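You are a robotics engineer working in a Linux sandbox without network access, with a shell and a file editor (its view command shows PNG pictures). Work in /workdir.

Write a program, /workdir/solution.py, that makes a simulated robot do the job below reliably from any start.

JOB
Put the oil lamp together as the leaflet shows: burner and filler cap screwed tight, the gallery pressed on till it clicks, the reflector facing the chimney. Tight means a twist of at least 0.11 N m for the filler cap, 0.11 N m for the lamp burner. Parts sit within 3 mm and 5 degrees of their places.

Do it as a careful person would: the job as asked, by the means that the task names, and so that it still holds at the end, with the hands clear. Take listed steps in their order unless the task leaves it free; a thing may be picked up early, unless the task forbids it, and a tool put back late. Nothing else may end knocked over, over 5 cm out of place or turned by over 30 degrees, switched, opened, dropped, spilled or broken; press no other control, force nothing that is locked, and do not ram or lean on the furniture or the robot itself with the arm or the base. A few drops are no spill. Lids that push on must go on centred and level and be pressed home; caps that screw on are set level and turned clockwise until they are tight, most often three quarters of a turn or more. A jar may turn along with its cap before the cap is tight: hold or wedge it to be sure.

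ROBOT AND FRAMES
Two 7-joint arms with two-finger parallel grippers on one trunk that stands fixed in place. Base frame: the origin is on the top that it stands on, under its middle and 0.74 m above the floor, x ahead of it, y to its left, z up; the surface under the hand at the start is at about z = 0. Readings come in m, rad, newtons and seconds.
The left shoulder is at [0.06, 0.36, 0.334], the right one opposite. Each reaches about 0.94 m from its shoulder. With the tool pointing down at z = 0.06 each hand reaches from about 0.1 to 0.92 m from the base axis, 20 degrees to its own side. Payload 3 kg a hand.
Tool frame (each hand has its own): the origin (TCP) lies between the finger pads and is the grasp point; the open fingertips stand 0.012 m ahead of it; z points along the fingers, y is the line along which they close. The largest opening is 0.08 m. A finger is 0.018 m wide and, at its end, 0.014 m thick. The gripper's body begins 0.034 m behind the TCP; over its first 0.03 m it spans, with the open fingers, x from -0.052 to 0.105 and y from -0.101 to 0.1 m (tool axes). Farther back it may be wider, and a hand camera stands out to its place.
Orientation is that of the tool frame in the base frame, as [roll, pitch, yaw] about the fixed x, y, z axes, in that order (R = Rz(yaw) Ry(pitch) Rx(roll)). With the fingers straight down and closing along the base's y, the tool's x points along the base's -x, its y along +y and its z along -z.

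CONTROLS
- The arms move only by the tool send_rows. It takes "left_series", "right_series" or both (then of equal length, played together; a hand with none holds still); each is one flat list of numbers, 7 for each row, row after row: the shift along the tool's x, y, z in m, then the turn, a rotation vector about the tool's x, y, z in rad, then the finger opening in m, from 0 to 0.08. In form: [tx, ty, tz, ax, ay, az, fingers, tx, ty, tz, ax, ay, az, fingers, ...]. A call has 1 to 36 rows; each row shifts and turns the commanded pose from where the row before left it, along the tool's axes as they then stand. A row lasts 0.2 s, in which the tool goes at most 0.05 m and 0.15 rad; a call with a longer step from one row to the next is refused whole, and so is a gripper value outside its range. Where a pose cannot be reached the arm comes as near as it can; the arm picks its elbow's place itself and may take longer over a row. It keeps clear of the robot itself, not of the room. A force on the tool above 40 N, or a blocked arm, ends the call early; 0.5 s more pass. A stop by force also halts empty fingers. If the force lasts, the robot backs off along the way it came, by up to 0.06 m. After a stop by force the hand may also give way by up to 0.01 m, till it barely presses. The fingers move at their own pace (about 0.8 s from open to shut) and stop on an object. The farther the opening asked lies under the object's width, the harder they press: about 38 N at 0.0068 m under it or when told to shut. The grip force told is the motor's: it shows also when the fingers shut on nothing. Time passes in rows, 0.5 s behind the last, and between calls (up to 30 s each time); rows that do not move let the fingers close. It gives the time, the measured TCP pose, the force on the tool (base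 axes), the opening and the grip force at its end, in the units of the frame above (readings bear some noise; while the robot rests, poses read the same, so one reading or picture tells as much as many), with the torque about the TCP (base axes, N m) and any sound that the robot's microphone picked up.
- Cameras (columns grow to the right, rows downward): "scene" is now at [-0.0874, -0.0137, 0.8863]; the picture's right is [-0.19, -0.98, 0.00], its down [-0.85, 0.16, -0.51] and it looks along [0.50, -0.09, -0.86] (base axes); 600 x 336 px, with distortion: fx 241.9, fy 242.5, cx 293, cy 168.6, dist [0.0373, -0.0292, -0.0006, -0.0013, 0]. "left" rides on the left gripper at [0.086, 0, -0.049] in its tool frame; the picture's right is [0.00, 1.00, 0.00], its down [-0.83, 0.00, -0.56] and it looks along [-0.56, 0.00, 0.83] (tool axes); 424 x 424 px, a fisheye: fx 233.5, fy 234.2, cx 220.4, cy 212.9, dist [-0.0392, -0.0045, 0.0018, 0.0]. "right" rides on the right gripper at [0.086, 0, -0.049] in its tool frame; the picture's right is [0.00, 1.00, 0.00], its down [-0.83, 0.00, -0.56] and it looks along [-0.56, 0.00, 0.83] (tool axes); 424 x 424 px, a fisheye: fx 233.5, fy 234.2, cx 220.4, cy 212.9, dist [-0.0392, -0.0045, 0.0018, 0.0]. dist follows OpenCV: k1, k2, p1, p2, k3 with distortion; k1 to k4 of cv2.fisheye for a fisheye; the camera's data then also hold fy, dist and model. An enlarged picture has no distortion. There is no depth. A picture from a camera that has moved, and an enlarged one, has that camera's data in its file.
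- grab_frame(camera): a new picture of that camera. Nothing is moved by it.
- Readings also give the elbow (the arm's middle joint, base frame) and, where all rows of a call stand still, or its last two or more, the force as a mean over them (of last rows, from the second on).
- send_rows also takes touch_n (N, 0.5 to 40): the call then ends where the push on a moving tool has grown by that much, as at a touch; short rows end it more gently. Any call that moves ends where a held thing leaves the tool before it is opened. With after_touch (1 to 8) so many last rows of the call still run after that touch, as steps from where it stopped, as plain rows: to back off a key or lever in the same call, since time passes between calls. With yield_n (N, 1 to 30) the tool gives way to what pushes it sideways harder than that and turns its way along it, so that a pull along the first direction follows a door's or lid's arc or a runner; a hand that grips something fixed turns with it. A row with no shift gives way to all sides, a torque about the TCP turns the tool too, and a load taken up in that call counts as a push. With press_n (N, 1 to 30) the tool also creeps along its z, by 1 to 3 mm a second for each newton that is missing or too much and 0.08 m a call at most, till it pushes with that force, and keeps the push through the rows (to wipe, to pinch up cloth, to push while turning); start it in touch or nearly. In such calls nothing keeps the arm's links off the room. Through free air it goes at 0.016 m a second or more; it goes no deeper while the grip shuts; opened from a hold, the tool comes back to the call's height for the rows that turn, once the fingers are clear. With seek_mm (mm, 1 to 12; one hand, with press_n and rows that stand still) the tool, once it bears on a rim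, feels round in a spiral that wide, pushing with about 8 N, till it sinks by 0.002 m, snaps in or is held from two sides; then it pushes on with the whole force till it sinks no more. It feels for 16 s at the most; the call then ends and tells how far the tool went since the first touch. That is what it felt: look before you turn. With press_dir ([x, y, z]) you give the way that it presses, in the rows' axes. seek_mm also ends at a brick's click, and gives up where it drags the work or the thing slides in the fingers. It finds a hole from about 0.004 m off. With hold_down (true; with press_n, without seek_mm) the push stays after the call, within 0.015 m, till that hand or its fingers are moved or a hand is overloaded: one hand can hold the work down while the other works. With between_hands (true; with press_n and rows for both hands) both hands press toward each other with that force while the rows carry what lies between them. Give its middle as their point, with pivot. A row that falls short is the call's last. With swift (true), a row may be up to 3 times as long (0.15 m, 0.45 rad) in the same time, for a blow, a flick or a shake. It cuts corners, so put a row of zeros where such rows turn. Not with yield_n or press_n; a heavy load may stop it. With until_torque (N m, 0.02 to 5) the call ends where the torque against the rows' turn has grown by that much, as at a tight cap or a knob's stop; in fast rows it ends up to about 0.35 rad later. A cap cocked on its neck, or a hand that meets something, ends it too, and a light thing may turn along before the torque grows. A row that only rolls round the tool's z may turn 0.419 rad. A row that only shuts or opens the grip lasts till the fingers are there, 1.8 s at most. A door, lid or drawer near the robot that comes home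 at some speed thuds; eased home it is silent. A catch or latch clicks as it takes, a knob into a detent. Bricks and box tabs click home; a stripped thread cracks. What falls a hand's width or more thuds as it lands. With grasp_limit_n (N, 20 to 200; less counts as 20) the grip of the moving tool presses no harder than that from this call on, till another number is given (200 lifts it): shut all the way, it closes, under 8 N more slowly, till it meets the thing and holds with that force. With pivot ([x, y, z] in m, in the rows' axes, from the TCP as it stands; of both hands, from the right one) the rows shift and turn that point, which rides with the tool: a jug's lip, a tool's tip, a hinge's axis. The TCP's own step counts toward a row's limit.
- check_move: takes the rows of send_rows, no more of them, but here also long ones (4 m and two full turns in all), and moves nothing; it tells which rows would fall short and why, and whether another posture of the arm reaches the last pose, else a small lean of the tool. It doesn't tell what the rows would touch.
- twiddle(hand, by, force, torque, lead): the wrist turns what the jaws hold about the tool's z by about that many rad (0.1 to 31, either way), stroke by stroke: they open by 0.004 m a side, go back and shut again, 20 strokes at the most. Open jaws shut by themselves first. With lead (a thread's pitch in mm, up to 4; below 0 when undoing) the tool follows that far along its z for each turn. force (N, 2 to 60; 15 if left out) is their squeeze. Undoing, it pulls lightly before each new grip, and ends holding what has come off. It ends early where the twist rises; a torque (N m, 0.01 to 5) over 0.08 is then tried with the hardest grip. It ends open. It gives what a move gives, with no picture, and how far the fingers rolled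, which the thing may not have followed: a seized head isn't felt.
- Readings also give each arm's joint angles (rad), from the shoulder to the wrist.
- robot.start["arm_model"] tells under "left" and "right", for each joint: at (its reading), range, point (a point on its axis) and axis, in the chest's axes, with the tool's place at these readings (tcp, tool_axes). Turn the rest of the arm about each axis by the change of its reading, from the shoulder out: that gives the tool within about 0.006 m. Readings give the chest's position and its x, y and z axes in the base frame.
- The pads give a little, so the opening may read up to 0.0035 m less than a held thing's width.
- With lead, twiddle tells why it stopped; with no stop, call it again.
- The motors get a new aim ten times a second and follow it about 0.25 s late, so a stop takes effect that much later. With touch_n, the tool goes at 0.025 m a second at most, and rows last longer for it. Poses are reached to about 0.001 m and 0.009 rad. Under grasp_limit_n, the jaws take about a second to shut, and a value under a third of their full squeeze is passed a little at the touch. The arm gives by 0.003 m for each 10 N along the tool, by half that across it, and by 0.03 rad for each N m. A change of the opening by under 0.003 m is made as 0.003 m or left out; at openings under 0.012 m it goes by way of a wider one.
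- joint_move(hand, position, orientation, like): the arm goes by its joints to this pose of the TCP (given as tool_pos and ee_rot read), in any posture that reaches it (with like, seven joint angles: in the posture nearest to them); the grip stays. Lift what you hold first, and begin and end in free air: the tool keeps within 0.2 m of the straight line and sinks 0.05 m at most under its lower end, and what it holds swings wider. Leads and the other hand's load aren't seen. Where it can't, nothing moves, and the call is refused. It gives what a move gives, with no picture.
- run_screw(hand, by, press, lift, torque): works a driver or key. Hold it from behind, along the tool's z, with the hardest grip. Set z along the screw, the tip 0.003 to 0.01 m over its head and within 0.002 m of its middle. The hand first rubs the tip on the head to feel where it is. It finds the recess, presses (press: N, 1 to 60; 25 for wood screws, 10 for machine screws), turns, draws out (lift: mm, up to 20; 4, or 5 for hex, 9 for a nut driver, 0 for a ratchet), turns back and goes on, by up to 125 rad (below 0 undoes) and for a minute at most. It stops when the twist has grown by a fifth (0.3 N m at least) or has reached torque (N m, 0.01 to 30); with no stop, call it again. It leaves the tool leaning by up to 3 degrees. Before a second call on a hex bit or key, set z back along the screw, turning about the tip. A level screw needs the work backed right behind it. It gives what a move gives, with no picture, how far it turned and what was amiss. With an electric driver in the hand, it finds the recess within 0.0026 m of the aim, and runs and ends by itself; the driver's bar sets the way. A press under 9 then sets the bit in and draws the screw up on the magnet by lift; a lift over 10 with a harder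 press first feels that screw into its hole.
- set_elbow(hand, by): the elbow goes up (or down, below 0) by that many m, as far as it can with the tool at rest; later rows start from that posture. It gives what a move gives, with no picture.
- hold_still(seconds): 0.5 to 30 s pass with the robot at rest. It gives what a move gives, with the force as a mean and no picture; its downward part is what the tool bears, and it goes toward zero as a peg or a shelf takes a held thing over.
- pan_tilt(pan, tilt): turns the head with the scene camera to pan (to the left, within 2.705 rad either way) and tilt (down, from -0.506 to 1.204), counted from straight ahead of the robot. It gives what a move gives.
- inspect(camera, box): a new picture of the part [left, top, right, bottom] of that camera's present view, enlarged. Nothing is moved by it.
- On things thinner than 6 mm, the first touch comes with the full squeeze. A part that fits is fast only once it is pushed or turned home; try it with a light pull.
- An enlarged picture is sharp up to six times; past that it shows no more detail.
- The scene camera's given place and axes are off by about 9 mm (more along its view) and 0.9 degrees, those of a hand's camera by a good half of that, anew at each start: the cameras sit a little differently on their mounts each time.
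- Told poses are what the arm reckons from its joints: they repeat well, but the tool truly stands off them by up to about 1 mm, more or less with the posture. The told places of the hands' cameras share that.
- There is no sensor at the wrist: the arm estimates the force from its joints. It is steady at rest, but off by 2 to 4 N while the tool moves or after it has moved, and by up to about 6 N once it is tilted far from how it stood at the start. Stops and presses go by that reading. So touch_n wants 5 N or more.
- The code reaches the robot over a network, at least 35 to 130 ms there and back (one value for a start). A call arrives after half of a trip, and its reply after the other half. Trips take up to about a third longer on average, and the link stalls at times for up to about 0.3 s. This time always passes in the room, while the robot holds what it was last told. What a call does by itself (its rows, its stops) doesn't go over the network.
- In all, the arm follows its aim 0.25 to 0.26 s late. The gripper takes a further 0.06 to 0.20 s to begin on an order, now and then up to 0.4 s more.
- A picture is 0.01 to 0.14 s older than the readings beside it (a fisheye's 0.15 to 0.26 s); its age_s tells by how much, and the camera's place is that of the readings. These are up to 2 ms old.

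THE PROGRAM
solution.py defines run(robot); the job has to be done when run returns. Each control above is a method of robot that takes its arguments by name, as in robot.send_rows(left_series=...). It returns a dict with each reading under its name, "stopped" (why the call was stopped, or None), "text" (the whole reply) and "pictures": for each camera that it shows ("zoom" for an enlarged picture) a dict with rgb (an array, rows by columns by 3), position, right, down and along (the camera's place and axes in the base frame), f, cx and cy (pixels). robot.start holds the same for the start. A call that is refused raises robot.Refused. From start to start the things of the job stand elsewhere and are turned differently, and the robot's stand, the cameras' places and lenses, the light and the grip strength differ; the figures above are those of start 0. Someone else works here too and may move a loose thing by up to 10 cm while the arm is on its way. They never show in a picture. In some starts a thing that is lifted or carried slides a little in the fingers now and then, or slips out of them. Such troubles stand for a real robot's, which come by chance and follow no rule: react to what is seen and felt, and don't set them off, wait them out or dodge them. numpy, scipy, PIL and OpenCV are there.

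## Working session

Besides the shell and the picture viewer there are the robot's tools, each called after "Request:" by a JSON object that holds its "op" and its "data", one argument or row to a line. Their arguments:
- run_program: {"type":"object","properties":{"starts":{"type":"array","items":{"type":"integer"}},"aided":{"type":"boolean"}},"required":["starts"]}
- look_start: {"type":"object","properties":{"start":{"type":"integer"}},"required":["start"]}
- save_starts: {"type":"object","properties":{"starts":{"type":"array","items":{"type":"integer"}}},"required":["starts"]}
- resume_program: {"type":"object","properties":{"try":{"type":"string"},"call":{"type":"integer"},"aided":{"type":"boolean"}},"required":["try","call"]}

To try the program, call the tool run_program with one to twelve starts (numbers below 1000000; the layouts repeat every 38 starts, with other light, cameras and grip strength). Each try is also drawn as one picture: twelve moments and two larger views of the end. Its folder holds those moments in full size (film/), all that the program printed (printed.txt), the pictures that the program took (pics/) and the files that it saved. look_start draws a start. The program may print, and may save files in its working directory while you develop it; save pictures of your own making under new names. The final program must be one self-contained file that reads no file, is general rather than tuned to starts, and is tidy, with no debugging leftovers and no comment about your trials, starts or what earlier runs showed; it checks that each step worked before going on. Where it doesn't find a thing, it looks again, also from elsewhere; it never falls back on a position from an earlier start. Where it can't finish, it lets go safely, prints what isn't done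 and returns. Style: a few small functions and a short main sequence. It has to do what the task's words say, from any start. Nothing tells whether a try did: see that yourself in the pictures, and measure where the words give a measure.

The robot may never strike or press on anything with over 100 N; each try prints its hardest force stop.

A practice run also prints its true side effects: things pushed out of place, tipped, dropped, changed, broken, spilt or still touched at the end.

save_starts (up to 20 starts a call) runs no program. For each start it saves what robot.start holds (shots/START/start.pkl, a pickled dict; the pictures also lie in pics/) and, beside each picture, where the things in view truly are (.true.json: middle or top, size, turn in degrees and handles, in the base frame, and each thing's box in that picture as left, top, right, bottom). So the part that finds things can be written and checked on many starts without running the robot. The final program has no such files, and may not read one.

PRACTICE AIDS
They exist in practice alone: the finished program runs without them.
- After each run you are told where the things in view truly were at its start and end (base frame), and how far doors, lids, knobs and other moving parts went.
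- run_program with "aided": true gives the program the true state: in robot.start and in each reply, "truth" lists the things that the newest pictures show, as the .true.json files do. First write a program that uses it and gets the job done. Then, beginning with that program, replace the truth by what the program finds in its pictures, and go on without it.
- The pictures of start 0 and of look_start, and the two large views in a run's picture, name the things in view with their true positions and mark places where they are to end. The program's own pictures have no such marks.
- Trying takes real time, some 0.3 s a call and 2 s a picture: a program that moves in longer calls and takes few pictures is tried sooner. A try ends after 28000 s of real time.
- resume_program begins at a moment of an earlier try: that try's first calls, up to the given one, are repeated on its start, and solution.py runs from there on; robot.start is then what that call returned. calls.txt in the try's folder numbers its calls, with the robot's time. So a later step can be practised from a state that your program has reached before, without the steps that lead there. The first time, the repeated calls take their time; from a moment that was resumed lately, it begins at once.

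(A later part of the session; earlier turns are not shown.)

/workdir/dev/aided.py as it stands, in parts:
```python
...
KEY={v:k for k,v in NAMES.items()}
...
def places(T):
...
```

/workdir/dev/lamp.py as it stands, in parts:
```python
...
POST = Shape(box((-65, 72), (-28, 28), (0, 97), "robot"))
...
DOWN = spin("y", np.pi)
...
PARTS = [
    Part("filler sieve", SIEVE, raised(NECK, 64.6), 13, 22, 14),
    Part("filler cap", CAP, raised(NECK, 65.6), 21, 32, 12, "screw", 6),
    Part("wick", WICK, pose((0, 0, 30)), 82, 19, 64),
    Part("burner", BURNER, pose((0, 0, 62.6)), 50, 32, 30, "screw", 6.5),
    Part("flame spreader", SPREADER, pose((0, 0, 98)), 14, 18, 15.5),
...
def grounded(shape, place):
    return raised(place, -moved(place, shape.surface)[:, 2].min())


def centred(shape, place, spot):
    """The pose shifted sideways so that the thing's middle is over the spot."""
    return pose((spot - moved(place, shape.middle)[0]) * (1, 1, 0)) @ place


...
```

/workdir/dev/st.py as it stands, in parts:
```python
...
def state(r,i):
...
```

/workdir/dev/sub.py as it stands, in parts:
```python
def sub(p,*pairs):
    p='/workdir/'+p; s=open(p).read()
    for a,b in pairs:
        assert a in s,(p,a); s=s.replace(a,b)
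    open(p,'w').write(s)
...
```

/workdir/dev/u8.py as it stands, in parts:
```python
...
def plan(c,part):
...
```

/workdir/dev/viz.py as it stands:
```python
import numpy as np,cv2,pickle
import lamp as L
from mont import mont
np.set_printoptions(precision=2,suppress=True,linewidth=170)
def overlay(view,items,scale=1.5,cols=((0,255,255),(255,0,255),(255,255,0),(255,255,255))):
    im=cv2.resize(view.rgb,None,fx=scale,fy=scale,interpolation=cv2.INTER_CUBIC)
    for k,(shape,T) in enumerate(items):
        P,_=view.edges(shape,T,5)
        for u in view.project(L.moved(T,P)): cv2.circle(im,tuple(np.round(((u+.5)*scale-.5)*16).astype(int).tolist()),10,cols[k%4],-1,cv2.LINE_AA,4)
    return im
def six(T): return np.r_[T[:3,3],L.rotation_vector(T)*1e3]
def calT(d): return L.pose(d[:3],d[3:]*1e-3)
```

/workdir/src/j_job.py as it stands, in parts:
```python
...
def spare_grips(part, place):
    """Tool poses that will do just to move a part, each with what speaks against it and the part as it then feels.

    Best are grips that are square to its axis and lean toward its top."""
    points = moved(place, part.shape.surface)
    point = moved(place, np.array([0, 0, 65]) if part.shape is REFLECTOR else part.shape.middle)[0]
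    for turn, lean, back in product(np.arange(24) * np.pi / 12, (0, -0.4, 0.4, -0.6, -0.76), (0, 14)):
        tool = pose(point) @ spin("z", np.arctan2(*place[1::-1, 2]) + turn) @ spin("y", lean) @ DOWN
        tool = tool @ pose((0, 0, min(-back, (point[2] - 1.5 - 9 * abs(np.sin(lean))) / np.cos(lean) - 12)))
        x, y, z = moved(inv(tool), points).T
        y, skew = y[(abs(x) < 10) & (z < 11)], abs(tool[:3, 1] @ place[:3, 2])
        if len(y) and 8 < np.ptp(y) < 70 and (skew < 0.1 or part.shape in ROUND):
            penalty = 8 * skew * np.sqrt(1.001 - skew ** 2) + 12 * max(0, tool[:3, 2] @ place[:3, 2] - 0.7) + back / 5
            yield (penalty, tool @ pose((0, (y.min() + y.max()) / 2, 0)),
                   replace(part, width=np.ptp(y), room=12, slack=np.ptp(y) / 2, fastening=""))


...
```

```bash
cd /workdir; cat src/c_fit.py src/i_find.py
```

```text
# ---------------------------------------------------------------- fitting shapes to pictures

def camera_pose(picture):
    axes = np.c_[picture["right"], picture["down"], picture["along"]]
    return pose(1000 * np.array(picture["position"]), Rotation.from_matrix(axes).as_rotvec())


def view_of(picture, correction=np.eye(4), screens=()):
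    centre = np.array([picture["cx"], picture["cy"]])
    return View(picture["rgb"], picture["f"], centre, camera_pose(picture) @ correction, screens)


class View:
    """A picture without distortion. `screens` are the (shape, pose) pairs that may hide things in it."""

    def __init__(self, rgb, focal, centre, place, screens=()):
        self.rgb, self.focal, self.centre, self.pose, self.screens = rgb, focal, centre, place, list(screens)
        self.size = np.array(rgb.shape[1::-1])

    @property
    def eye(self):
        return self.pose[:3, 3]

    def reduced(self, scale):
        """The same view with fewer pixels."""
        if scale >= 1:
            return self
        rgb = cv2.resize(self.rgb, None, fx=scale, fy=scale, interpolation=cv2.INTER_AREA)
        return View(rgb, self.focal * scale, (self.centre + 0.5) * scale - 0.5, self.pose, self.screens)

    def around(self, pixels, margin):
        """The part of the view that holds these pixels, or lies nearest to them."""
        low = (pixels.min(0) - margin).clip(0, self.size - margin).astype(int)
        high = (pixels.max(0) + margin).clip(margin).astype(int)
        return View(self.rgb[low[1]:high[1], low[0]:high[0]], self.focal, self.centre - low, self.pose, self.screens)

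    def project(self, points):
        local = (points - self.eye) @ self.pose[:3, :3]
        return self.centre + self.focal * local[..., :2] / np.maximum(local[..., 2:], 1)

    def covers(self, pixels):
        return ((pixels > 3) & (pixels < self.size - 4)).all(-1)

    def on_level(self, pixel, height):
        """The point at that height that shows at this pixel."""
        ray = self.pose[:3, :3] @ np.r_[(pixel - self.centre) / self.focal, 1]
        return self.eye + ray * (height - self.eye[2]) / ray[2]

    def pixel_size(self, points):
        return np.median((points - self.eye) @ self.pose[:3, 2]) / self.focal

    def sees(self, points, shape, place):
        """Which of these points of a placed shape are in the picture and not hidden."""
        rays = self.eye - points
        length = norm(rays, axis=1, keepdims=True)
        steps = 0.5 + np.linspace(0, 1, 100) ** 2 * np.minimum(length - 25, 280)
        samples = points[:, None] + steps[..., None] * (rays / length)[:, None]
        seen = self.covers(self.project(points))
        for screen, where in [(shape, place)] + [s for s in self.screens if s[0] is not shape]:
            seen[seen] = ~screen.hides(moved(inv(where), samples[seen])).any(1)
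        return seen

    def edges(self, shape, place, spacing=4):
        """The visible edge points of a placed shape (in its own frame) and their normals in the picture."""
        step = spacing * self.pixel_size(moved(place, shape.middle))
        points, directions = shape.edges(moved(inv(place), self.eye)[0], step)
        seen = self.sees(moved(place, points), shape, place)
        points, directions = points[seen], directions[seen]
        tangents = self.project(moved(place, points + 0.1 * directions)) - self.project(moved(place, points))
        return points, tangents[:, ::-1] * (1, -1) / (norm(tangents, axis=1, keepdims=True) + 1e-9)

    @cached_property
    def strengths(self):
        """Edge strength for each of 12 directions of the normal."""
        smooth = cv2.GaussianBlur(np.sqrt(self.rgb.astype(np.float32) + 4), (0, 0), 1.0)
        gx, gy = (cv2.Sobel(smooth, cv2.CV_32F, *order) / 8 for order in ((1, 0), (0, 1)))
        xx, xy, yy = (gx * gx).sum(2), (gx * gy).sum(2), (gy * gy).sum(2)
        across = np.sqrt(np.abs([xx * c * c + 2 * xy * c * s + yy * s * s for c, s in
                                 ((np.cos(a), np.sin(a)) for a in np.arange(12) * np.pi / 12)], dtype=np.float32))
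        return np.maximum(across - np.roll(across, 6, axis=0), 0)

    @cached_property
    def support(self):
        """From 0 to 1: how well an edge is borne out at or next to each pixel."""
        return np.array([cv2.GaussianBlur(s * s / (s * s + 0.12 ** 2), (0, 0), 1.0) for s in self.strengths])

    @staticmethod
    def direction_index(normals):
        return np.round(np.arctan2(normals[:, 1], normals[:, 0]) * 12 / np.pi).astype(int) % 12

    def score(self, points, normals, places):
        """Mean support of the edges, for each of a stack of poses."""
        pixels = self.project(moved(places, points))
        u, v = np.moveaxis(np.clip(pixels + 0.5, 0, self.size - 1).astype(int), -1, 0)
        return (self.support[self.direction_index(normals), v, u] * self.covers(pixels)).sum(-1) / max(len(points), 20)

    def match(self, shape, place, reach):
        """Pair the shape's edge points with the picture's nearest strong edges."""
        points, normals = self.edges(shape, place)
        unit = max(0.6, 0.15 / self.pixel_size(moved(place, shape.middle)))
        offsets = np.linspace(-reach, reach, 61) * unit
        probes = self.project(moved(place, points))[:, None] + offsets[:, None] * normals[:, None]
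        layers = np.broadcast_to(self.direction_index(normals)[:, None], probes.shape[:2])
        profile = map_coordinates(self.strengths, [layers, probes[..., 1], probes[..., 0]], order=1)
        profile = gaussian_filter1d(profile, 15 / (reach * unit), axis=1, mode="nearest")
        peaks = (profile[:, 1:-1] > profile[:, :-2]) & (profile[:, 1:-1] >= profile[:, 2:])
        merit = peaks * profile[:, 1:-1] * np.exp(-(offsets[1:-1] / (reach * unit)) ** 2)
        best, strength = merit.argmax(1) + 1, merit.max(1, initial=0)
        weights = strength ** 2 / (strength ** 2 + 0.1 ** 2) / unit
        return points, probes[np.arange(len(points)), best], normals * weights[:, None]

    def misfit(self, matches, place):
        points, pixels, normals = matches
        return ((self.project(moved(place, points)) - pixels) * normals).sum(1)


def robust_solve(misfits, spread, change, rounds=3):
    """Least squares that discounts stray edges; `spread` is each unknown's expected size."""
    steps = np.diag(spread)[spread > 0]
    for _ in range(rounds):
        misfit = misfits(change)
        slopes = np.array([misfits(change + 1e-3 * step) - misfit for step in steps]) * 1e3
        weighted = slopes * 0.1 / (1 + misfit ** 2)
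        pull = weighted @ misfit + change[spread > 0] / spread[spread > 0]
        change = change - np.linalg.solve(weighted @ slopes.T + np.eye(len(steps)), pull) @ steps
    return change


def search(view, shape, guess, span, pivot=None, tries=15000):
    """The best-supported pose on ever finer grids that reach `span` (shift, turn) around the guess."""
    pivot, span = guess if pivot is None else pivot, np.array(span, float)
    while True:
        points, normals = view.edges(shape, guess, 8)
        if len(points) < 10:
            return guess
        pixels = view.project(moved(nudged(guess, pivot, 1e-3 * np.eye(7, 6)), points))
        reach = 1000 * span * norm(pixels[:6] - pixels[6], axis=2).mean(1)
        step = max(2.0, (np.prod(2 * reach[reach > 0]) / tries) ** (1 / (reach > 0).sum()))
        counts = np.ceil(reach / step).astype(int)
        places = nudged(guess, pivot, np.array(list(product(*map(np.linspace, -span, span, 2 * counts + 1)))))
        coarse = view.reduced(2 / step)
        scores = np.concatenate([coarse.score(points, normals, part) for part in np.array_split(places, 10)])
        best = places[scores.argmax()]
        if step == 2:
            return best
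        guess, pivot, span = best, best @ inv(guess) @ pivot, span * np.minimum(1.5 / np.maximum(counts, 1), 0.7)


def refine(views, shape, guess, spread, pivot=None, start=None):
    """The pose near the guess whose edges lie best on the pictures' edges."""
    pivot = guess if pivot is None else pivot
    offset = np.eye(4) if start is None else inv(pivot) @ start @ inv(guess) @ pivot
    change, spread = np.r_[offset[:3, 3], rotation_vector(offset)], np.array(spread, float)
    for reach in (6, 4, 3, 2.5):
        matches = [view.match(shape, nudged(guess, pivot, change), reach) for view in views]

        def misfits(x):
            place = nudged(guess, pivot, x)
            return np.concatenate([view.misfit(m, place) for view, m in zip(views, matches)])
        change = robust_solve(misfits, spread, change)
    return nudged(guess, pivot, change)


def agreement(view, shape, place):
    """From 0 to 1: how well the picture bears out a placed shape. Glass shows fainter edges."""
    return float(view.score(*view.edges(shape, place), place)) * (1.25 if shape is CHIMNEY else 1)


def evidence(view, shape, place):
    """How much edge a placed shape explains, less what it claims in vain. Edges that fall together count once."""
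    points, normals = view.edges(shape, place)
    _, single = np.unique(view.project(moved(place, points)) // 6, axis=0, return_index=True)
    return (view.score(points[single], normals[single], place) - 0.4) * len(single)


def triangulate(views, shape, places):
    """The pose that suits all views, from the poses that fit each view alone."""
    matches = [view.match(shape, place, 2.5) for view, place in zip(views, places)]
    pivot, spread = pose(moved(places[0], shape.middle)[0]), np.array([10, 10, 10, 0.2, 0.2, 0.2])

    def misfits(x):
        return np.concatenate([view.misfit(m, nudged(places[0], pivot, x)) for view, m in zip(views, matches)])
    start = nudged(places[0], pivot, robust_solve(misfits, spread, np.zeros(6), 20))
    return refine(views, shape, start, spread / 4, pose(moved(start, shape.middle)[0]))


def calibrate(views, shape, places):
    """The camera's offset from its told place, and the shape's pose, from views around it.

    `places` are the poses that fit each view alone."""
    spread, change = np.array([6, 6, 6, 0.015, 0.015, 0.015, 15, 15, 0.3, 0, 0, 0.1]), np.zeros(12)
    anchor, told = pose((*places[0][:2, 3], 0), (0, 0, heading(places[0]))), [view.pose for view in views]

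    def misfits(x):
        for view, camera in zip(views, told):
            view.pose = camera @ pose(x[:3], x[3:6])
        return np.concatenate([view.misfit(m, anchor @ pose(x[6:9], x[9:])) for view, m in zip(views, matches)])
    for rounds in (12, 4, 4):
        matches = [view.match(shape, place, 2.5) for view, place in zip(views, places)]
        change = robust_solve(misfits, spread, change, rounds)
        misfits(change)
        places = [anchor @ pose(change[6:9], change[9:])] * len(views)
    return pose(change[:3], change[3:6]), places[0]


# ---------------------------------------------------------------- finding things

THINGS = (LEAFLET, FONT, BLOCK, REFLECTOR, RACK, WICK, CHIMNEY, BURNER, GALLERY, CAP, SIEVE, SPREADER)
SPOTS = [np.array([x, y, 0.0]) for y in (0, 240, -240, 480, -480) for x in (130, 330, 530)]


def top_view(views, low, high):
    """Views from one spot, joined into one that looks straight down and shows a millimetre of the table per pixel."""
    eye, size = views[0].eye, (int(high[1] - low[1]), int(high[0] - low[0]))
    place, centre = pose(eye) @ spin("z", -np.pi / 2) @ spin("x", np.pi), (high - eye[:2])[::-1]

    def lens(focal, middle):
        return np.array([(focal, 0, middle[0]), (0, focal, middle[1]), (0, 0, 1)])
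    total = 0
    for view in views:
        weight = np.outer(*map(np.hanning, view.size[::-1]))[..., None] * (view.focal / 500) ** 6
        warp = lens(eye[2], centre) @ place[:3, :3].T @ view.pose[:3, :3] @ inv(lens(view.focal, view.centre))
        total = total + cv2.warpPerspective(np.dstack([view.rgb * weight, weight]).astype(np.float32), warp, size)
    return View((total[..., :3] / (total[..., 3:] + 1e-12)).astype(np.uint8), eye[2], centre, place)


def colour_masks(rgb):
    """Which pixels have which colour, judged against the table's green."""
    logs = np.log(cv2.GaussianBlur(rgb.astype(np.float32), (0, 0), 1) + 6)
    tints = np.dstack([logs[..., ::2] - logs[..., 1:2], logs.mean(-1)])
    table = tints[(tints[..., :2] < -0.12).all(-1)]
    red, blue, light = np.moveaxis(tints - (np.median(table, axis=0) if len(table) else 0), -1, 0)
    grey = (red > 0.1) & (blue > 0.7 * red) & (blue > 0.1) & (blue < 0.48)
    masks = {"paper": grey & (red > 0.18) & (light > 0.2), "red": (red > 0.9) & (blue > -0.2),
             "wood": (red > 0.3) & (red < 0.65) & (abs(blue + 0.1) < 0.2),
             "glass": (red < 0.18) & (blue > 0.08) & (blue > 1.4 * red + 0.01), "brass": blue < -0.33, "steel": grey}
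    return {colour: cv2.morphologyEx((mask & rgb.any(-1)).astype(np.uint8), cv2.MORPH_OPEN, np.ones((3, 3)))
            for colour, mask in masks.items()}


def silhouette(view, solid, place):
    return cv2.convexHull(view.project(moved(place, solid.skin)).astype(np.float32))


def centroid(outline):
    moments = cv2.moments(outline)
    return np.array([moments["m10"], moments["m01"]]) / moments["m00"]


def overlap(a, b):
    shared = cv2.intersectConvexConvex(a, b)[0]
    return shared / (cv2.contourArea(a) + cv2.contourArea(b) - shared)


def fit_patch(view, shape, patch):
    """The merit and the pose of the shape that best explains a patch of its colour."""
    body, guesses = shape.solids[0], []
    for place, doubt in rests(shape):
        for _ in range(2):
            here, there = (view.on_level(centroid(o), shape.middle[2]) for o in (silhouette(view, body, place), patch))
            place = pose(there - here) @ place
        guesses.append((overlap(silhouette(view, body, place), patch) - doubt, place))
    guesses = sorted(guesses, key=lambda guess: -guess[0])[:24 if shape in (FONT, SIEVE) else 6]
    view = view.around(patch[:, 0], 60).reduced(120 / shape.radius)
    return best_of((share + quality, place) for share, guess in guesses if share > 0.4
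                   for quality, place in [fit_resting(view, shape, guess, 5 + shape.radius * max(0.07, 0.9 - share))])


def patches_of(cell, view, mask, colour):
    """Outlines of the patches in a colour's mask that no known thing explains."""
    for shape, place in cell.things():
        for solid in shape.solids:
            if solid.colour == colour or solid.colour not in ("wood", "glass", "brass"):
                outline = silhouette(view, solid, place).astype(np.int32)
                cv2.polylines(cv2.fillConvexPoly(mask, outline, 0), [outline], True, 0, 9)
    contours, _ = cv2.findContours(mask, cv2.RETR_LIST, cv2.CHAIN_APPROX_SIMPLE)
    return [cv2.convexHull(contour).astype(np.float32) for contour in contours if cv2.contourArea(contour, True) < -50]


def plausible(cell, shape, place):
    """Whether a thing can rest there: on the table, beside the font and the robot, and not where it was sought in vain."""
    spot = moved(place, shape.middle)[0, :2]
    in_font = FONT in cell.places and norm(spot - cell.places[FONT][:2, 3]) < 75
    in_robot = (cdist(corners_of(shape, place), FIXTURES[:, :3]) < FIXTURES[:, 3] - 40).any()
    return (-20 < spot[0] < 730 and abs(spot[1]) < 640 and not in_font and not in_robot
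            and not any(thing is shape and norm((where - place)[:2, 3]) < 12 for thing, where in cell.mirages))


def find_in_holders(cell, view, record):
    """Look for missing parts in their holders, which look alike from both ends."""
    for shape, (holder, slot) in HOLDERS.items():
        if shape in cell.missing() and holder in cell.places:
            fits = [fit_in_holder(view, shape, cell.places[holder] @ spin("z", turn) @ slot) for turn in (0, np.pi)]
            quality, place = best_of(fits)
            STATE['other'] = min(fits[0][0], fits[1][0]); found_hook(view, shape, place, quality, quality > SEEN)  # DBG
            if quality > SEEN and abs(fits[0][0] - fits[1][0]) > 0.12:
                record(shape, place)


def find_things(cell, view, record):
    """Search a top view for the things that are missing, colour by colour, and record where each one is."""
    for colour, mask in colour_masks(view.rgb).items():
        view.screens = cell.things()
        patches = patches_of(cell, view, mask, colour)
        fits = [(*fit_patch(view, shape, patch), shape, index) for index, patch in enumerate(patches)
                for shape in cell.missing() if shape.solids[0].colour == colour
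                and (shape is not REFLECTOR or shape in cell.lost) and 0.1 < cv2.contourArea(patch) / shape.radius ** 2 < 8]
        for merit, place, shape, index in sorted(fits, key=lambda fit: -fit[0]):
            found_hook(view, shape, place, merit, merit > 0.85 and patches[index] is not None and shape not in cell.places)  # DBG
            free = patches[index] is not None and shape not in cell.places
            if free and merit > 1 + min(shape.radius / 1000, 0.15) and plausible(cell, shape, place):
                record(shape, place)
                patches[index] = None
        if colour == "wood":
            view.screens = cell.things()
            find_in_holders(cell, view, record)


def survey(cell):
    """Move both hands out of the way and find what the head's camera shows."""
    robot = cell.robot
    for arm in sorted(cell.arms, key=lambda arm: arm.side * arm.tool[1, 3]):
        cell.travel(arm, READY)
    robot.pan_tilt(pan=0, tilt=1.15)
    picture = robot.grab_frame(camera="scene")["pictures"]["scene"]
    whole, half = view_of(picture), picture["f"] * np.array([0.28, 0.157])
    middles = whole.project(np.array([(x, y, 0) for x in (110, 320, 550, 880) for y in (390, 10, -370)]))
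    boxes = np.c_[middles - half, middles + half].clip(0, np.tile(whole.size, 2)).astype(int).tolist()
    tiles = [view_of(robot.inspect(camera="scene", box=box_)["pictures"]["zoom"]) for box_ in boxes]
    for v in [whole] + tiles: log(v, 'A')  # DBG
    find_things(cell, top_view([whole, *tiles], np.array([-40, -700]), np.array([1250, 700])), cell.sighted)


def look_down(cell, spot, roll):
    """Find what a hand's camera shows from high above a spot on the table."""
    arm = cell.arm_for(spot)
    cell.go(arm, viewpoint(cell, arm, spot, (0, 0, -330), roll))
    view = arm.look(spot, 190)
    log(view, 'hand')  # DBG
    find_things(cell, top_view([view], spot[:2] - 260, spot[:2] + 260), cell.measured)


def locate(cell, *wanted):
    """Look for missing things: where they were last, then with the head's camera, then all over the table.

    A part that was lost or hard to find may lie any way up, so it is examined."""
    last = [cell.lost[shape][:3, 3] * (1, 1, 0) for shape in cell.missing() if shape in wanted and shape in cell.lost]
    for roll in (-2.2, 0.8):
        for spot in [*last, None, *SPOTS]:
            missing = cell.missing()
            if not set(wanted) & set(missing):
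                return
            print('  locate', [KEY[s] for s in cell.missing()], spot, STATE.get('clock'))  # DBG
            with suppress(Trouble):
                survey(cell) if spot is None else look_down(cell, spot, roll)
            for shape in [part.shape for part in PARTS if part.shape in missing and part.shape in cell.places]:
                if (spot is not None or shape in cell.lost) and not in_holder(shape, cell.places[shape]):
                    with suppress(Trouble):
                        examine(cell, shape)
        cell.mirages.clear()
    raise Trouble("it is nowhere to be seen")
```

```bash
cd /workdir/dev; cat u8.py; echo ------; cat st.py; echo ------; cat stress.py; echo -----; cat wrap_real.py; echo ----; cat sub.py; cat build.py; ls
```

```text
"""offline: fallen reflector detection, spare grips and set-down"""
from st import *
import lamp
def plan(c,part):
    t=time.time(); o=next(grip_options(c,part),None)
    if o: print('  direct',o[0].arm.name,round(o[0].cost,1),round(o[1][0].cost,1),round(time.time()-t)); return
    try: way,felt=choose_spare_grip(c,part)
    except Trouble as x: print('  ',x,round(time.time()-t)); return
    a=way.arm; place=c.places.pop(part.shape); print('  spare',a.name,round(way.cost,1),'tilt',round(np.arccos(min(1,-way.tool[2,2])),2),'w',round(felt.width),'skew',round(abs(way.tool[:3,1]@place[:3,2]),2),way.lift.round(),round(time.time()-t))
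    a.held,a.grip,a.origin,a.width=felt,inv(way.tool)@place,place,felt.width; a.joints=way.hover
    if part.shape is REFLECTOR: return a
    ways=ways_to_rest(c,a); handy=next((w for w in ways[:80:4] if offers_grip(c,part,w.tool@a.grip)),None); w=handy or ways[0]; p=w.tool@a.grip
    print('  put',len(ways),bool(handy),round(w.cost,1),p[:3,3].round(),p[:3,2],round(time.time()-t))
if __name__=='__main__':
  for r,i,k,flip in (('032_start207',23,0,0),('032_start208',23,0,0),('032_start217',None,3,0),('032_start215',28,0,1),('032_start213',151,1,1),('032_start213',217,3,1),('032_start218',178,4,1)):
    if i is None: LOG,_=load(glob.glob(f'/workdir/runs/{r}')[0]); i=[j for j,e in enumerate(LOG) if e['shape']=='lamp burner' and e['place'][2,2]<.5][0]
    c,e=state(r,i); part=PARTS[k]
    if flip: c.places[part.shape]=centred(part.shape,grounded(part.shape,DOWN),c.places[part.shape][:3,3])
    print(r,part.name,c.places[part.shape][:3,3].round(),c.places[part.shape][:3,2]); plan(c,part)
------
"""rebuild a Cell from a logged view"""
from viz import *
import aided,glob,sys,time
from show import *
from d1 import cell0
import lamp
PN={p.name:p for p in PARTS}
def state(r,i):
    LOG,T=load(sorted(glob.glob(f'/workdir/runs/*{r}'))[-1]); e=LOG[i]; c=cell0(); c.fitted=[PN[n] for n in e['fitted']]; c.errors=[(np.zeros(2),np.zeros(2))]
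    for n,p in e['screens']:
        if aided.NAMES[n] not in [f.shape for f in c.fitted]: c.places[aided.NAMES[n]]=p
    if e['shape']!='lamp': c.places[aided.NAMES[e['shape']]]=e['place']
    c.places[FONT]=e['font']
    for a,(tool,w,q,corr) in zip(c.arms,e['arms']): a.tool,a.width,a.joints=tool,w,q; a.reaches=lambda g:True
    return c,e
------
"""practice only: let parts fall after the lift, to exercise the recovery"""
import sys; sys.path.insert(0,'/workdir/dev')
import aided; from aided import *
def body(robot):
    rng=np.random.default_rng(int(abs(robot.start['left_tool_pos'][1])*1e6+abs(robot.start['right_tool_pos'][0])*1e5))
    drop={p.name for p in PARTS if rng.random()<(.75 if p.shape in (SIEVE,CAP,BURNER,SPREADER) else .5)}; real=L.grasp
    def grasp(cell,part,way,grip):
        real(cell,part,way,grip); a=way.arm
        if part.name in drop:
            drop.remove(part.name); small=part.shape in (SIEVE,CAP,BURNER,SPREADER)
            a.glide(raised(a.tool,-15))
            if small:
                for _ in range(10):
                    g=a.tool@spin('y',rng.uniform(-.6,.6)); q=nearest_posture(g,a.side,a.joints)
                    if q is not None and abs(q-a.joints).max()<.9 and gap(link_frames(q[None],a.side),a.boxes(),cell.obstacles(a))[0]>4: a.glide(g); break
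            T=a.tool@a.grip; a.lost[part.shape]=raised(T,-T[2,3]); a.let_go(); a.read(robot.hold_still(seconds=1.5)); raise Trouble('DROP')
    L.grasp=grasp; cell=Cell(robot); done=[]
    for a in cell.arms: a.rise_to(400,step=40)
    for a in cell.arms: persist('cam',calibrate_on_font,cell,a)
    with suppress(Trouble): locate(cell,*[p.shape for p in PARTS])
    checkpoint(cell)
    for p in PARTS:
        if p.shape in (GALLERY,CHIMNEY) and PARTS[3] not in cell.fitted or p.shape is CHIMNEY and PARTS[5] not in cell.fitted: continue
        for k in range(6):
            try: assemble(cell,p); break
            except (Trouble,robot.Refused) as t:
                print(f'{p.name}: {t}')
                if 'nowhere' in str(t): break
        if p not in cell.fitted:
            print('FAILED: '+p.name)
            for a in cell.arms:
                if a.held:
                    with suppress(Trouble): put_back(cell,a)
                    a.held=None
    for a in cell.arms:
        with suppress(Trouble): cell.park(a)
def run(robot): aided.main(robot,body,aided=False)
-----
import sys; sys.path.insert(0,'/workdir/dev')
import aided
def run(robot): aided.main(robot,aided=False)
----
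def sub(p,*pairs):
    p='/workdir/'+p; s=open(p).read()
    for a,b in pairs:
        assert a in s,(p,a); s=s.replace(a,b)
    open(p,'w').write(s)
def between(p,a,b,new):
    p='/workdir/'+p; s=open(p).read(); i=s.index(a); j=s.index(b,i) if b else len(s); open(p,'w').write(s[:i]+new+s[j:])
import glob,sys,ast,re
src=''.join(open(f).read() for f in sorted(glob.glob('/workdir/src/*.py')))
src=re.sub(r'\n*(\n# -{20,})',r'\n\n\1',src).rstrip()+'\n'
open('/workdir/dev/lamp.py','w').write(src)
final=''.join(l for l in src.splitlines(True) if not l.rstrip().endswith('# DBG'))
open('/workdir/dev/final.py','w').write(final)
tree=ast.parse(final); used=[n.id for n in ast.walk(tree) if isinstance(n,ast.Name) and isinstance(n.ctx,ast.Load)]+[n.attr for n in ast.walk(tree) if isinstance(n,ast.Attribute) and isinstance(n.ctx,ast.Load)]
defs=[n.name for n in ast.walk(tree) if isinstance(n,(ast.FunctionDef,ast.ClassDef))]+[a.asname or a.name for n in ast.walk(tree) if isinstance(n,(ast.Import,ast.ImportFrom)) for a in n.names]+[n.id for n in ast.walk(tree) if isinstance(n,ast.Name) and isinstance(n.ctx,ast.Store)]+[n.attr for n in ast.walk(tree) if isinstance(n,ast.Attribute) and isinstance(n.ctx,ast.Store)]
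import builtins
args=[a.arg for n in ast.walk(tree) if isinstance(n,ast.arguments) for a in n.args+[x for x in (n.vararg,n.kwarg) if x]]+[n.name for n in ast.walk(tree) if isinstance(n,ast.ExceptHandler)]
print('unused',sorted(set(defs)-set(used)-{'run','__init__','_'}),'undefined',sorted({n.id for n in ast.walk(tree) if isinstance(n,ast.Name)}-set(defs)-set(args)-set(dir(builtins))),'lines',final.count('\n'),'long',[i+1 for i,l in enumerate(final.splitlines()) if len(l)>125])
__pycache__
aided.py
base.py
build.py
c1.py
cal0.pkl
cal30.pkl
d1.py
d1a.txt
d1b.txt
d1c.txt
d2.py
d3.py
d4.py
d5.py
e1.py
e2.py
e3.py
e4.py
f1.py
final.py
g1.py
lamp.py
m1.py
m2.py
m3.py
m4.py
m5.py
meas.py
mode.txt
mont.py
p1.py
p2.py
p3.py
p4.py
p5.py
p6.py
q1.py
q2.py
r1.py
s1.py
s2.py
s3.py
s4.py
s5.py
s6.py
sh.py
show.py
st.py
stress.py
sub.py
t1.py
t10.py
t11.py
t12.py
t2.py
t3.py
t4.py
t5.py
t6.py
t7.py
t8.py
t9.py
top.py
truth.py
tune.py
tune2.py
u1.py
u2.py
u3.py
u4.py
u5.py
u6.py
u7.py
u8.py
viz.py
wrap_aided.py
wrap_real.py
x1.py
x2.py
x3.py
x4.py
```

```bash
cd /workdir/dev; cat > /tmp/e.py <<'E'
from sub import *
sub('src/j_job.py',("(0, -0.4, 0.4, -0.6, -0.76)","(0, -0.4, 0.4, 0.6, 0.76)"))
E
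PYTHONPATH=.:$PYTHONPATH python3 /tmp/e.py; python3 build.py; time python3 u8.py
```

```text
unused [] undefined [] lines 1657 long [137, 749, 784, 801, 828, 862, 1310, 1504]
032_start207 filler sieve [231. 427.   6.] [0.67 0.67 0.32]
  spare left 7.0 tilt 0.76 w 24 skew 0.47 [ 0.  0. 60.] 3
  put 46 True 3.3 [453. 287.   7.] [ 0.34 -0.9   0.27] 6
032_start208 filler sieve [225. 330.   6.] [-0.36  0.88  0.32]
  spare right 2.3 tilt 0.76 w 21 skew 0.0 [ 0.  0. 60.] 3
  put 124 True 1.3 [ 557. -360.   11.] [-1.   -0.   -0.02] 9
032_start217 burner [487.  80.  31.] [ 0.79  0.49 -0.36]
  spare right 4.3 tilt 0.76 w 56 skew 0.9 [ 0.  0. 60.] 4
  put 119 True 1.1 [440. 174.  23.] [ 0.96  0.27 -0.  ] 5
032_start215 filler sieve [522. -61.  22.] [ 0.  0. -1.]
  spare left 4.1 tilt 0.4 w 21 skew 0.0 [ 0.  0. 60.] 4
  put 101 False 6.6 [548. 361.  22.] [ 0.02 -0.01 -1.  ] 6
032_start213 filler cap [470. 354.  26.] [ 0.  0. -1.]
  spare left 2.1 tilt 0.76 w 32 skew 0.0 [ 0.  0. 60.] 3
  put 223 True 3.1 [560. 273.  23.] [-0.89 -0.33 -0.31] 11
032_start213 burner [434. 215.  44.] [ 0.  0. -1.]
  spare left 3.6 tilt 0.76 w 46 skew 0.0 [ 0.  0. 60.] 4
  put 238 False 2.6 [474.  90.  28.] [-0.97  0.   -0.23] 106
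032_start218 flame spreader [507. 393.  28.] [ 0.  0. -1.]
  spare left 2.1 tilt 0.76 w 18 skew 0.0 [ 0.  0. 60.] 2
  put 106 True 3.0 [ 458. -259.   19.] [ 0.16 -0.91 -0.38] 7
real	2m30.276s
user	2m29.758s
sys	0m0.574s
```

```bash
cd /workdir/dev; cat > u9.py <<'E'
from u8 import *
c,e=state('032_start215',28); part=PARTS[0]
for spot in ((548,360,0),(370,0,0),(460,-270,0)):
    c,e=state('032_start215',28)
    c.places[part.shape]=centred(part.shape,grounded(part.shape,DOWN),np.array(spot))
    print(spot,{aided.KEY[s] if hasattr(aided,'KEY') else 0:p[:2,3].round() for s,p in c.places.items() if s is not POST}); plan(c,part)
E
time python3 u9.py; cat aided.py; cat u5.py; cat u2.py
```

```text
(548, 360, 0) {'lamp leaflet': array([ 660., -181.]), 'oil lamp font': array([209., -39.]), 'lamp parts rack': array([472., 125.]), 'slotted block': array([ 304., -276.]), 'lamp reflector': array([ 304., -275.]), 'round wick': array([464., 195.]), 'glass chimney': array([ 431., -102.]), 'filler cap': array([119., 203.]), 'lamp burner': array([325., 129.]), 'flame spreader': array([382.,  77.]), 'chimney gallery': array([ 163., -207.]), 'filler sieve': array([548., 360.])}
  spare left 2.1 tilt 0.76 w 21 skew 0.0 [ 0.  0. 60.] 2
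  put 171 True 2.8 [557. 272.  18.] [-0.88 -0.32 -0.34] 9
(370, 0, 0) {'lamp leaflet': array([ 660., -181.]), 'oil lamp font': array([209., -39.]), 'lamp parts rack': array([472., 125.]), 'slotted block': array([ 304., -276.]), 'lamp reflector': array([ 304., -275.]), 'round wick': array([464., 195.]), 'glass chimney': array([ 431., -102.]), 'filler cap': array([119., 203.]), 'lamp burner': array([325., 129.]), 'flame spreader': array([382.,  77.]), 'chimney gallery': array([ 163., -207.]), 'filler sieve': array([370.,   0.])}
  spare right 4.7 tilt 0.0 w 21 skew 0.0 [ 0.  0. 60.] 5
  put 71 False 6.7 [370. 270.  22.] [-0.    0.02 -1.  ] 6
(460, -270, 0) {'lamp leaflet': array([ 660., -181.]), 'oil lamp font': array([209., -39.]), 'lamp parts rack': array([472., 125.]), 'slotted block': array([ 304., -276.]), 'lamp reflector': array([ 304., -275.]), 'round wick': array([464., 195.]), 'glass chimney': array([ 431., -102.]), 'filler cap': array([119., 203.]), 'lamp burner': array([325., 129.]), 'flame spreader': array([382.,  77.]), 'chimney gallery': array([ 163., -207.]), 'filler sieve': array([ 460., -270.])}
  spare right 2.7 tilt 0.6 w 21 skew 0.0 [ 0.  0. 60.] 3
  put 41 False 6.9 [ 456. -270.   22.] [ 0.02  0.   -1.  ] 4
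"""dev wrapper: logging + truth survey"""
import re,sys,pickle,traceback,time; sys.path.insert(0,'/workdir/dev')
import numpy as np
import lamp as L
from lamp import *
np.set_printoptions(precision=2,suppress=True,linewidth=200)
NAMES={'filler sieve':SIEVE,'filler cap':CAP,'round wick':WICK,'lamp burner':BURNER,'flame spreader':SPREADER,'chimney gallery':GALLERY,'glass chimney':CHIMNEY,'lamp reflector':REFLECTOR,'oil lamp font':FONT,'slotted block':BLOCK,'lamp parts rack':RACK,'lamp leaflet':LEAFLET,'post':POST}
KEY={v:k for k,v in NAMES.items()}
LOG=[]; STATE={}; TIMES={}
def six(T): return np.r_[T[:3,3],rotation_vector(T)*1e3]
def log(view,tag,shape=None,place=None):
    c=STATE.get('cell')
    LOG.append(dict(rgb=view.rgb,focal=view.focal,centre=view.centre,told=view.pose,view=view if tag=='cal' else None,pose=view.pose,tag=tag,shape=KEY.get(shape,'lamp'),place=place,
        fitted=[p.name for p in c.fitted] if c else [],font=c.places.get(FONT) if c else None,screens=[(KEY[s],p) for s,p in view.screens if s in KEY],
        arms=[(a.tool,a.width,a.joints,a.correction) for a in c.arms] if c else None,n=STATE.get('n')))
def sounds(r): return [k if v is None or v=='' else (k,str(v)[:200].split('; the commanded')[0]) for k,v in r.items() if 'joints allow' not in k and not k.startswith(('left_','right_','chest','head')) and k not in('clock','stopped','text','pictures','truth')]
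def places(T):
    W={}
    for n,sh in NAMES.items():
        if n not in T or sh is POST: continue
        t=T[n]; g=pose([*np.array(t['centre'][:2])*1e3,t['foot_top_z'][0]*1e3],[0,0,np.radians(t['yaw'])])
        if sh is FONT: g=g@pose([10.6,-7.3,0])
        if sh is REFLECTOR: g=g@pose([0,2.2,0])
        if sh is LEAFLET: g=g@spin('z',np.pi/2)
        W[sh]=g
    return W
def truth_survey(cell):
    import truth; T=truth.truth(STATE['start']%38) if 'truth' not in cell.robot.start else {t['name']:t for t in cell.robot.start['truth']}
    for a in cell.arms: a.swing(nearest_posture(pose((500,180*a.side,420))@DOWN,a.side))
    cell.robot.pan_tilt(pan=0,tilt=1.15); cell.robot.hold_still(seconds=.6)
    r=cell.robot.grab_frame(camera='scene'); P=r['pictures']['scene']; T.update({t['name']:t for t in r.get('truth',[])}); v=view_of(P); log(v,'scene')
    if STATE.get('tiles',True):
      for x,y in product((150,450),(400,130,-130,-400)):
        u=v.project(np.array([x,y,0.])); w=P['f']*.27; h=w*.56
        r=cell.robot.inspect(camera='scene',box=[int(u[0]-w),int(u[1]-h),int(u[0]+w),int(u[1]+h)]); T.update({t['name']:t for t in r.get('truth',[])})
        log(view_of(r['pictures']['zoom']),'tile')
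    STATE['truth']=T; cell.places=places(T)
CHECK={}
def checkpoint(c,extra=None):
    for e in LOG:
        if e['view'] is not None: e['pose']=e['view'].pose; e['view']=None
    CHECK[STATE['n']]=dict(places={KEY[s]:p for s,p in c.places.items()},fitted=[p.name for p in c.fitted],extra=extra,
        errors=c.errors,arms=[dict(correction=a.correction,bias=a.bias.copy(),looks=a.looks,grip=a.grip,origin=a.origin,opening=a.opening,held=a.held and a.held.name) for a in c.arms])
    pickle.dump(CHECK,open('check.pkl','wb')); print('  @',STATE['n'])
def restore_from(robot,run,n):
    k=pickle.load(open(f'/workdir/runs/{run}/check.pkl','rb'))[n]; P={p.name:p for p in PARTS}
    robot.start={**robot.start,'pictures':pickle.load(open('/workdir/shots/0/start.pkl','rb'))['pictures']}; STATE['n']=n
    c=Cell(robot); c.errors=k.get('errors',[]); c.places={NAMES[s]:p for s,p in k['places'].items()}; c.places[POST]=np.eye(4); c.fitted=[P[x] for x in k['fitted']]
    for a,d in zip(c.arms,k['arms']): a.__dict__.update(d); a.held=P.get(d['held']); a.read(robot.start)
    return c,k['extra']
def true(shape):
    t=STATE.get('now',{}).get(KEY[shape]); return '' if t is None else f"T{(np.array([*t['centre'],t['foot_top_z'][0]])*1e3).round().tolist()}"
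def note(arm,r):
    STATE['clock']=r['clock']
    if r.get('heard') or (r.get('stopped') and 'as was asked' not in r['stopped'] and 'amount asked' not in r['stopped'] and 'it sank' not in r['stopped']): print('  !',STATE.get('n'),r['clock'],r.get('heard'),str(r.get('stopped'))[:70],arm.joints,arm.told,arm.force)
    if arm.held is not None and arm.opening==0 and arm.width<arm.held.width-4 and not STATE.get('lost'): STATE['lost']=True; print('  ! LOST',STATE.get('n'),r['clock'],arm.width,arm.tool[:3,3])
def refind(cell):
    for a in cell.arms:
        if a.held is not None and a.width<a.held.width-4: a.held=None; a.set_fingers(80); STATE['lost']=False
    want=[s for s in [FONT]+[p.shape for p in PARTS if p not in cell.fitted and all(a.held is not p for a in cell.arms)] if s not in cell.places]
    if want:
        for a in cell.arms: cell.park(a)
        r=cell.robot.grab_frame(camera='scene'); log(view_of(r['pictures']['scene']),'scene'); W=places({t['name']:t for t in r['truth']})
        for t in r['truth']:
            if NAMES.get(t['name']) in want: print('  refind',{k:v for k,v in t.items() if k!='box'}); cell.places[NAMES[t['name']]]=W[NAMES[t['name']]]
def found_hook(view,sh,p,merit,free):
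    if free and (merit<1.5 and sh not in HOLDERS or STATE['n']>60): print('  found',KEY[sh],p[:3,3],round(p[2,2],2),round(merit,2))
L.found_hook=found_hook; L.KEY=KEY
L.true,L.note,L.refind=true,note,refind
L.six,L.log,L.sounds,L.checkpoint,L.STATE=six,log,sounds,checkpoint,STATE
class Counter:
    def __init__(s,r): s._r=r; s.start=r.start; s.Refused=r.Refused; STATE['n']=0
    def __getattr__(s,k):
        f=getattr(s._r,k)
        def g(**a):
            STATE['n']+=1; t=time.time()
            try:
                r=f(**a)
                for t_ in r.get('truth',[]) if k in('inspect','grab_frame') else []:
                    o=STATE.setdefault('now',{}).get(t_['name']); STATE['now'][t_['name']]=t_
                    if o and norm(np.subtract(o['centre'],t_['centre']))>.004 and abs(o['centre'][2]-t_['centre'][2])<.003 and t_['foot_top_z'][0]<.01: print('  ! MOVED',STATE['n'],t_['name'],o['centre'],t_['centre'],o['yaw'],t_['yaw'])
                return r
            finally: TIMES.setdefault(k,[]).append(time.time()-t)
        return g
_init=Cell.__init__
def init(self,robot): _init(self,robot); STATE['cell']=self
Cell.__init__=init
def main(robot,fn=None,aided=True):
    if aided: L.survey=truth_survey
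    t=time.time(); out=sys.stdout; sys.stdout=open('out.txt','w',buffering=1)
    try: (fn or L.run)(Counter(robot))
    except Exception: traceback.print_exc(file=sys.stdout)
    for e in LOG:
        v=e.pop('view')
        if v is not None: e['pose']=v.pose
    pickle.dump((LOG,STATE.get('truth')),open('log.pkl','wb')); sys.stdout=out; print(''.join(l[:110].rstrip()+'\n' for l in open('out.txt') if re.match(r'  ! LOST|(?!.*DROP)[\w .]+: ',l))[-500:],end=''); print('real',round(time.time()-t),'cpu',round(time.process_time()),'calls',STATE['n'])
from viz import *
import aided,glob,sys
from show import *
ims=[]
for a in sys.argv[1:]:
    r,i=a.split(':'); LOG,T=load(sorted(glob.glob(f'/workdir/runs/*{r}'))[-1]); e=LOG[int(i)]; v=view_at(e,False); s=dict(e['screens']); 
    spot=LOG[int(i)-1]['place'][:3,3]*(1,1,0); t=top_view([v],spot[:2]-260,spot[:2]+260); m=colour_masks(t.rgb); im=t.rgb//3
    for col,cc in dict(red=(255,0,0),brass=(255,255,0),wood=(200,120,60),steel=(200,200,200),glass=(0,120,255)).items(): im[m[col]>0]=cc
    ims+=[t.rgb,im]
mont(ims[::2]+ims[1::2],cols=len(ims)//2,size=380)
from viz import *
import aided,glob,sys,time
from show import *
for a in sys.argv[1:]:
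    r,idx=a.split(':'); LOG,T=load(sorted(glob.glob(f'/workdir/runs/*{r}'))[-1]); E=[LOG[int(i)] for i in idx.split(',')]
    V=[view_at(e) for e in E][::-1]; shape=shape_of(E[-1]); spot=moved(E[-1]['place'],shape.middle)[0]; t=time.time()
    fits=best_rest(V,shape,spot); p=fits[0][1]
    g=[centred(shape,grounded(shape,f[1]@DOWN),moved(f[1],shape.middle)[0]) for f in fits]
    print(a,aided.KEY[shape],round(time.time()-t,1),[round(q,2) for q,_ in fits],p[:3,2],moved(p,shape.middle)[0].round(),[round(evidence(v,shape,f[1])) for v,f in zip(V,fits)],'flip',[round(evidence(v,shape,fit_resting(v,shape,x,8)[1])) for v,x in zip(V,g)])
real	0m20.197s
user	0m20.248s
sys	0m0.124s
```

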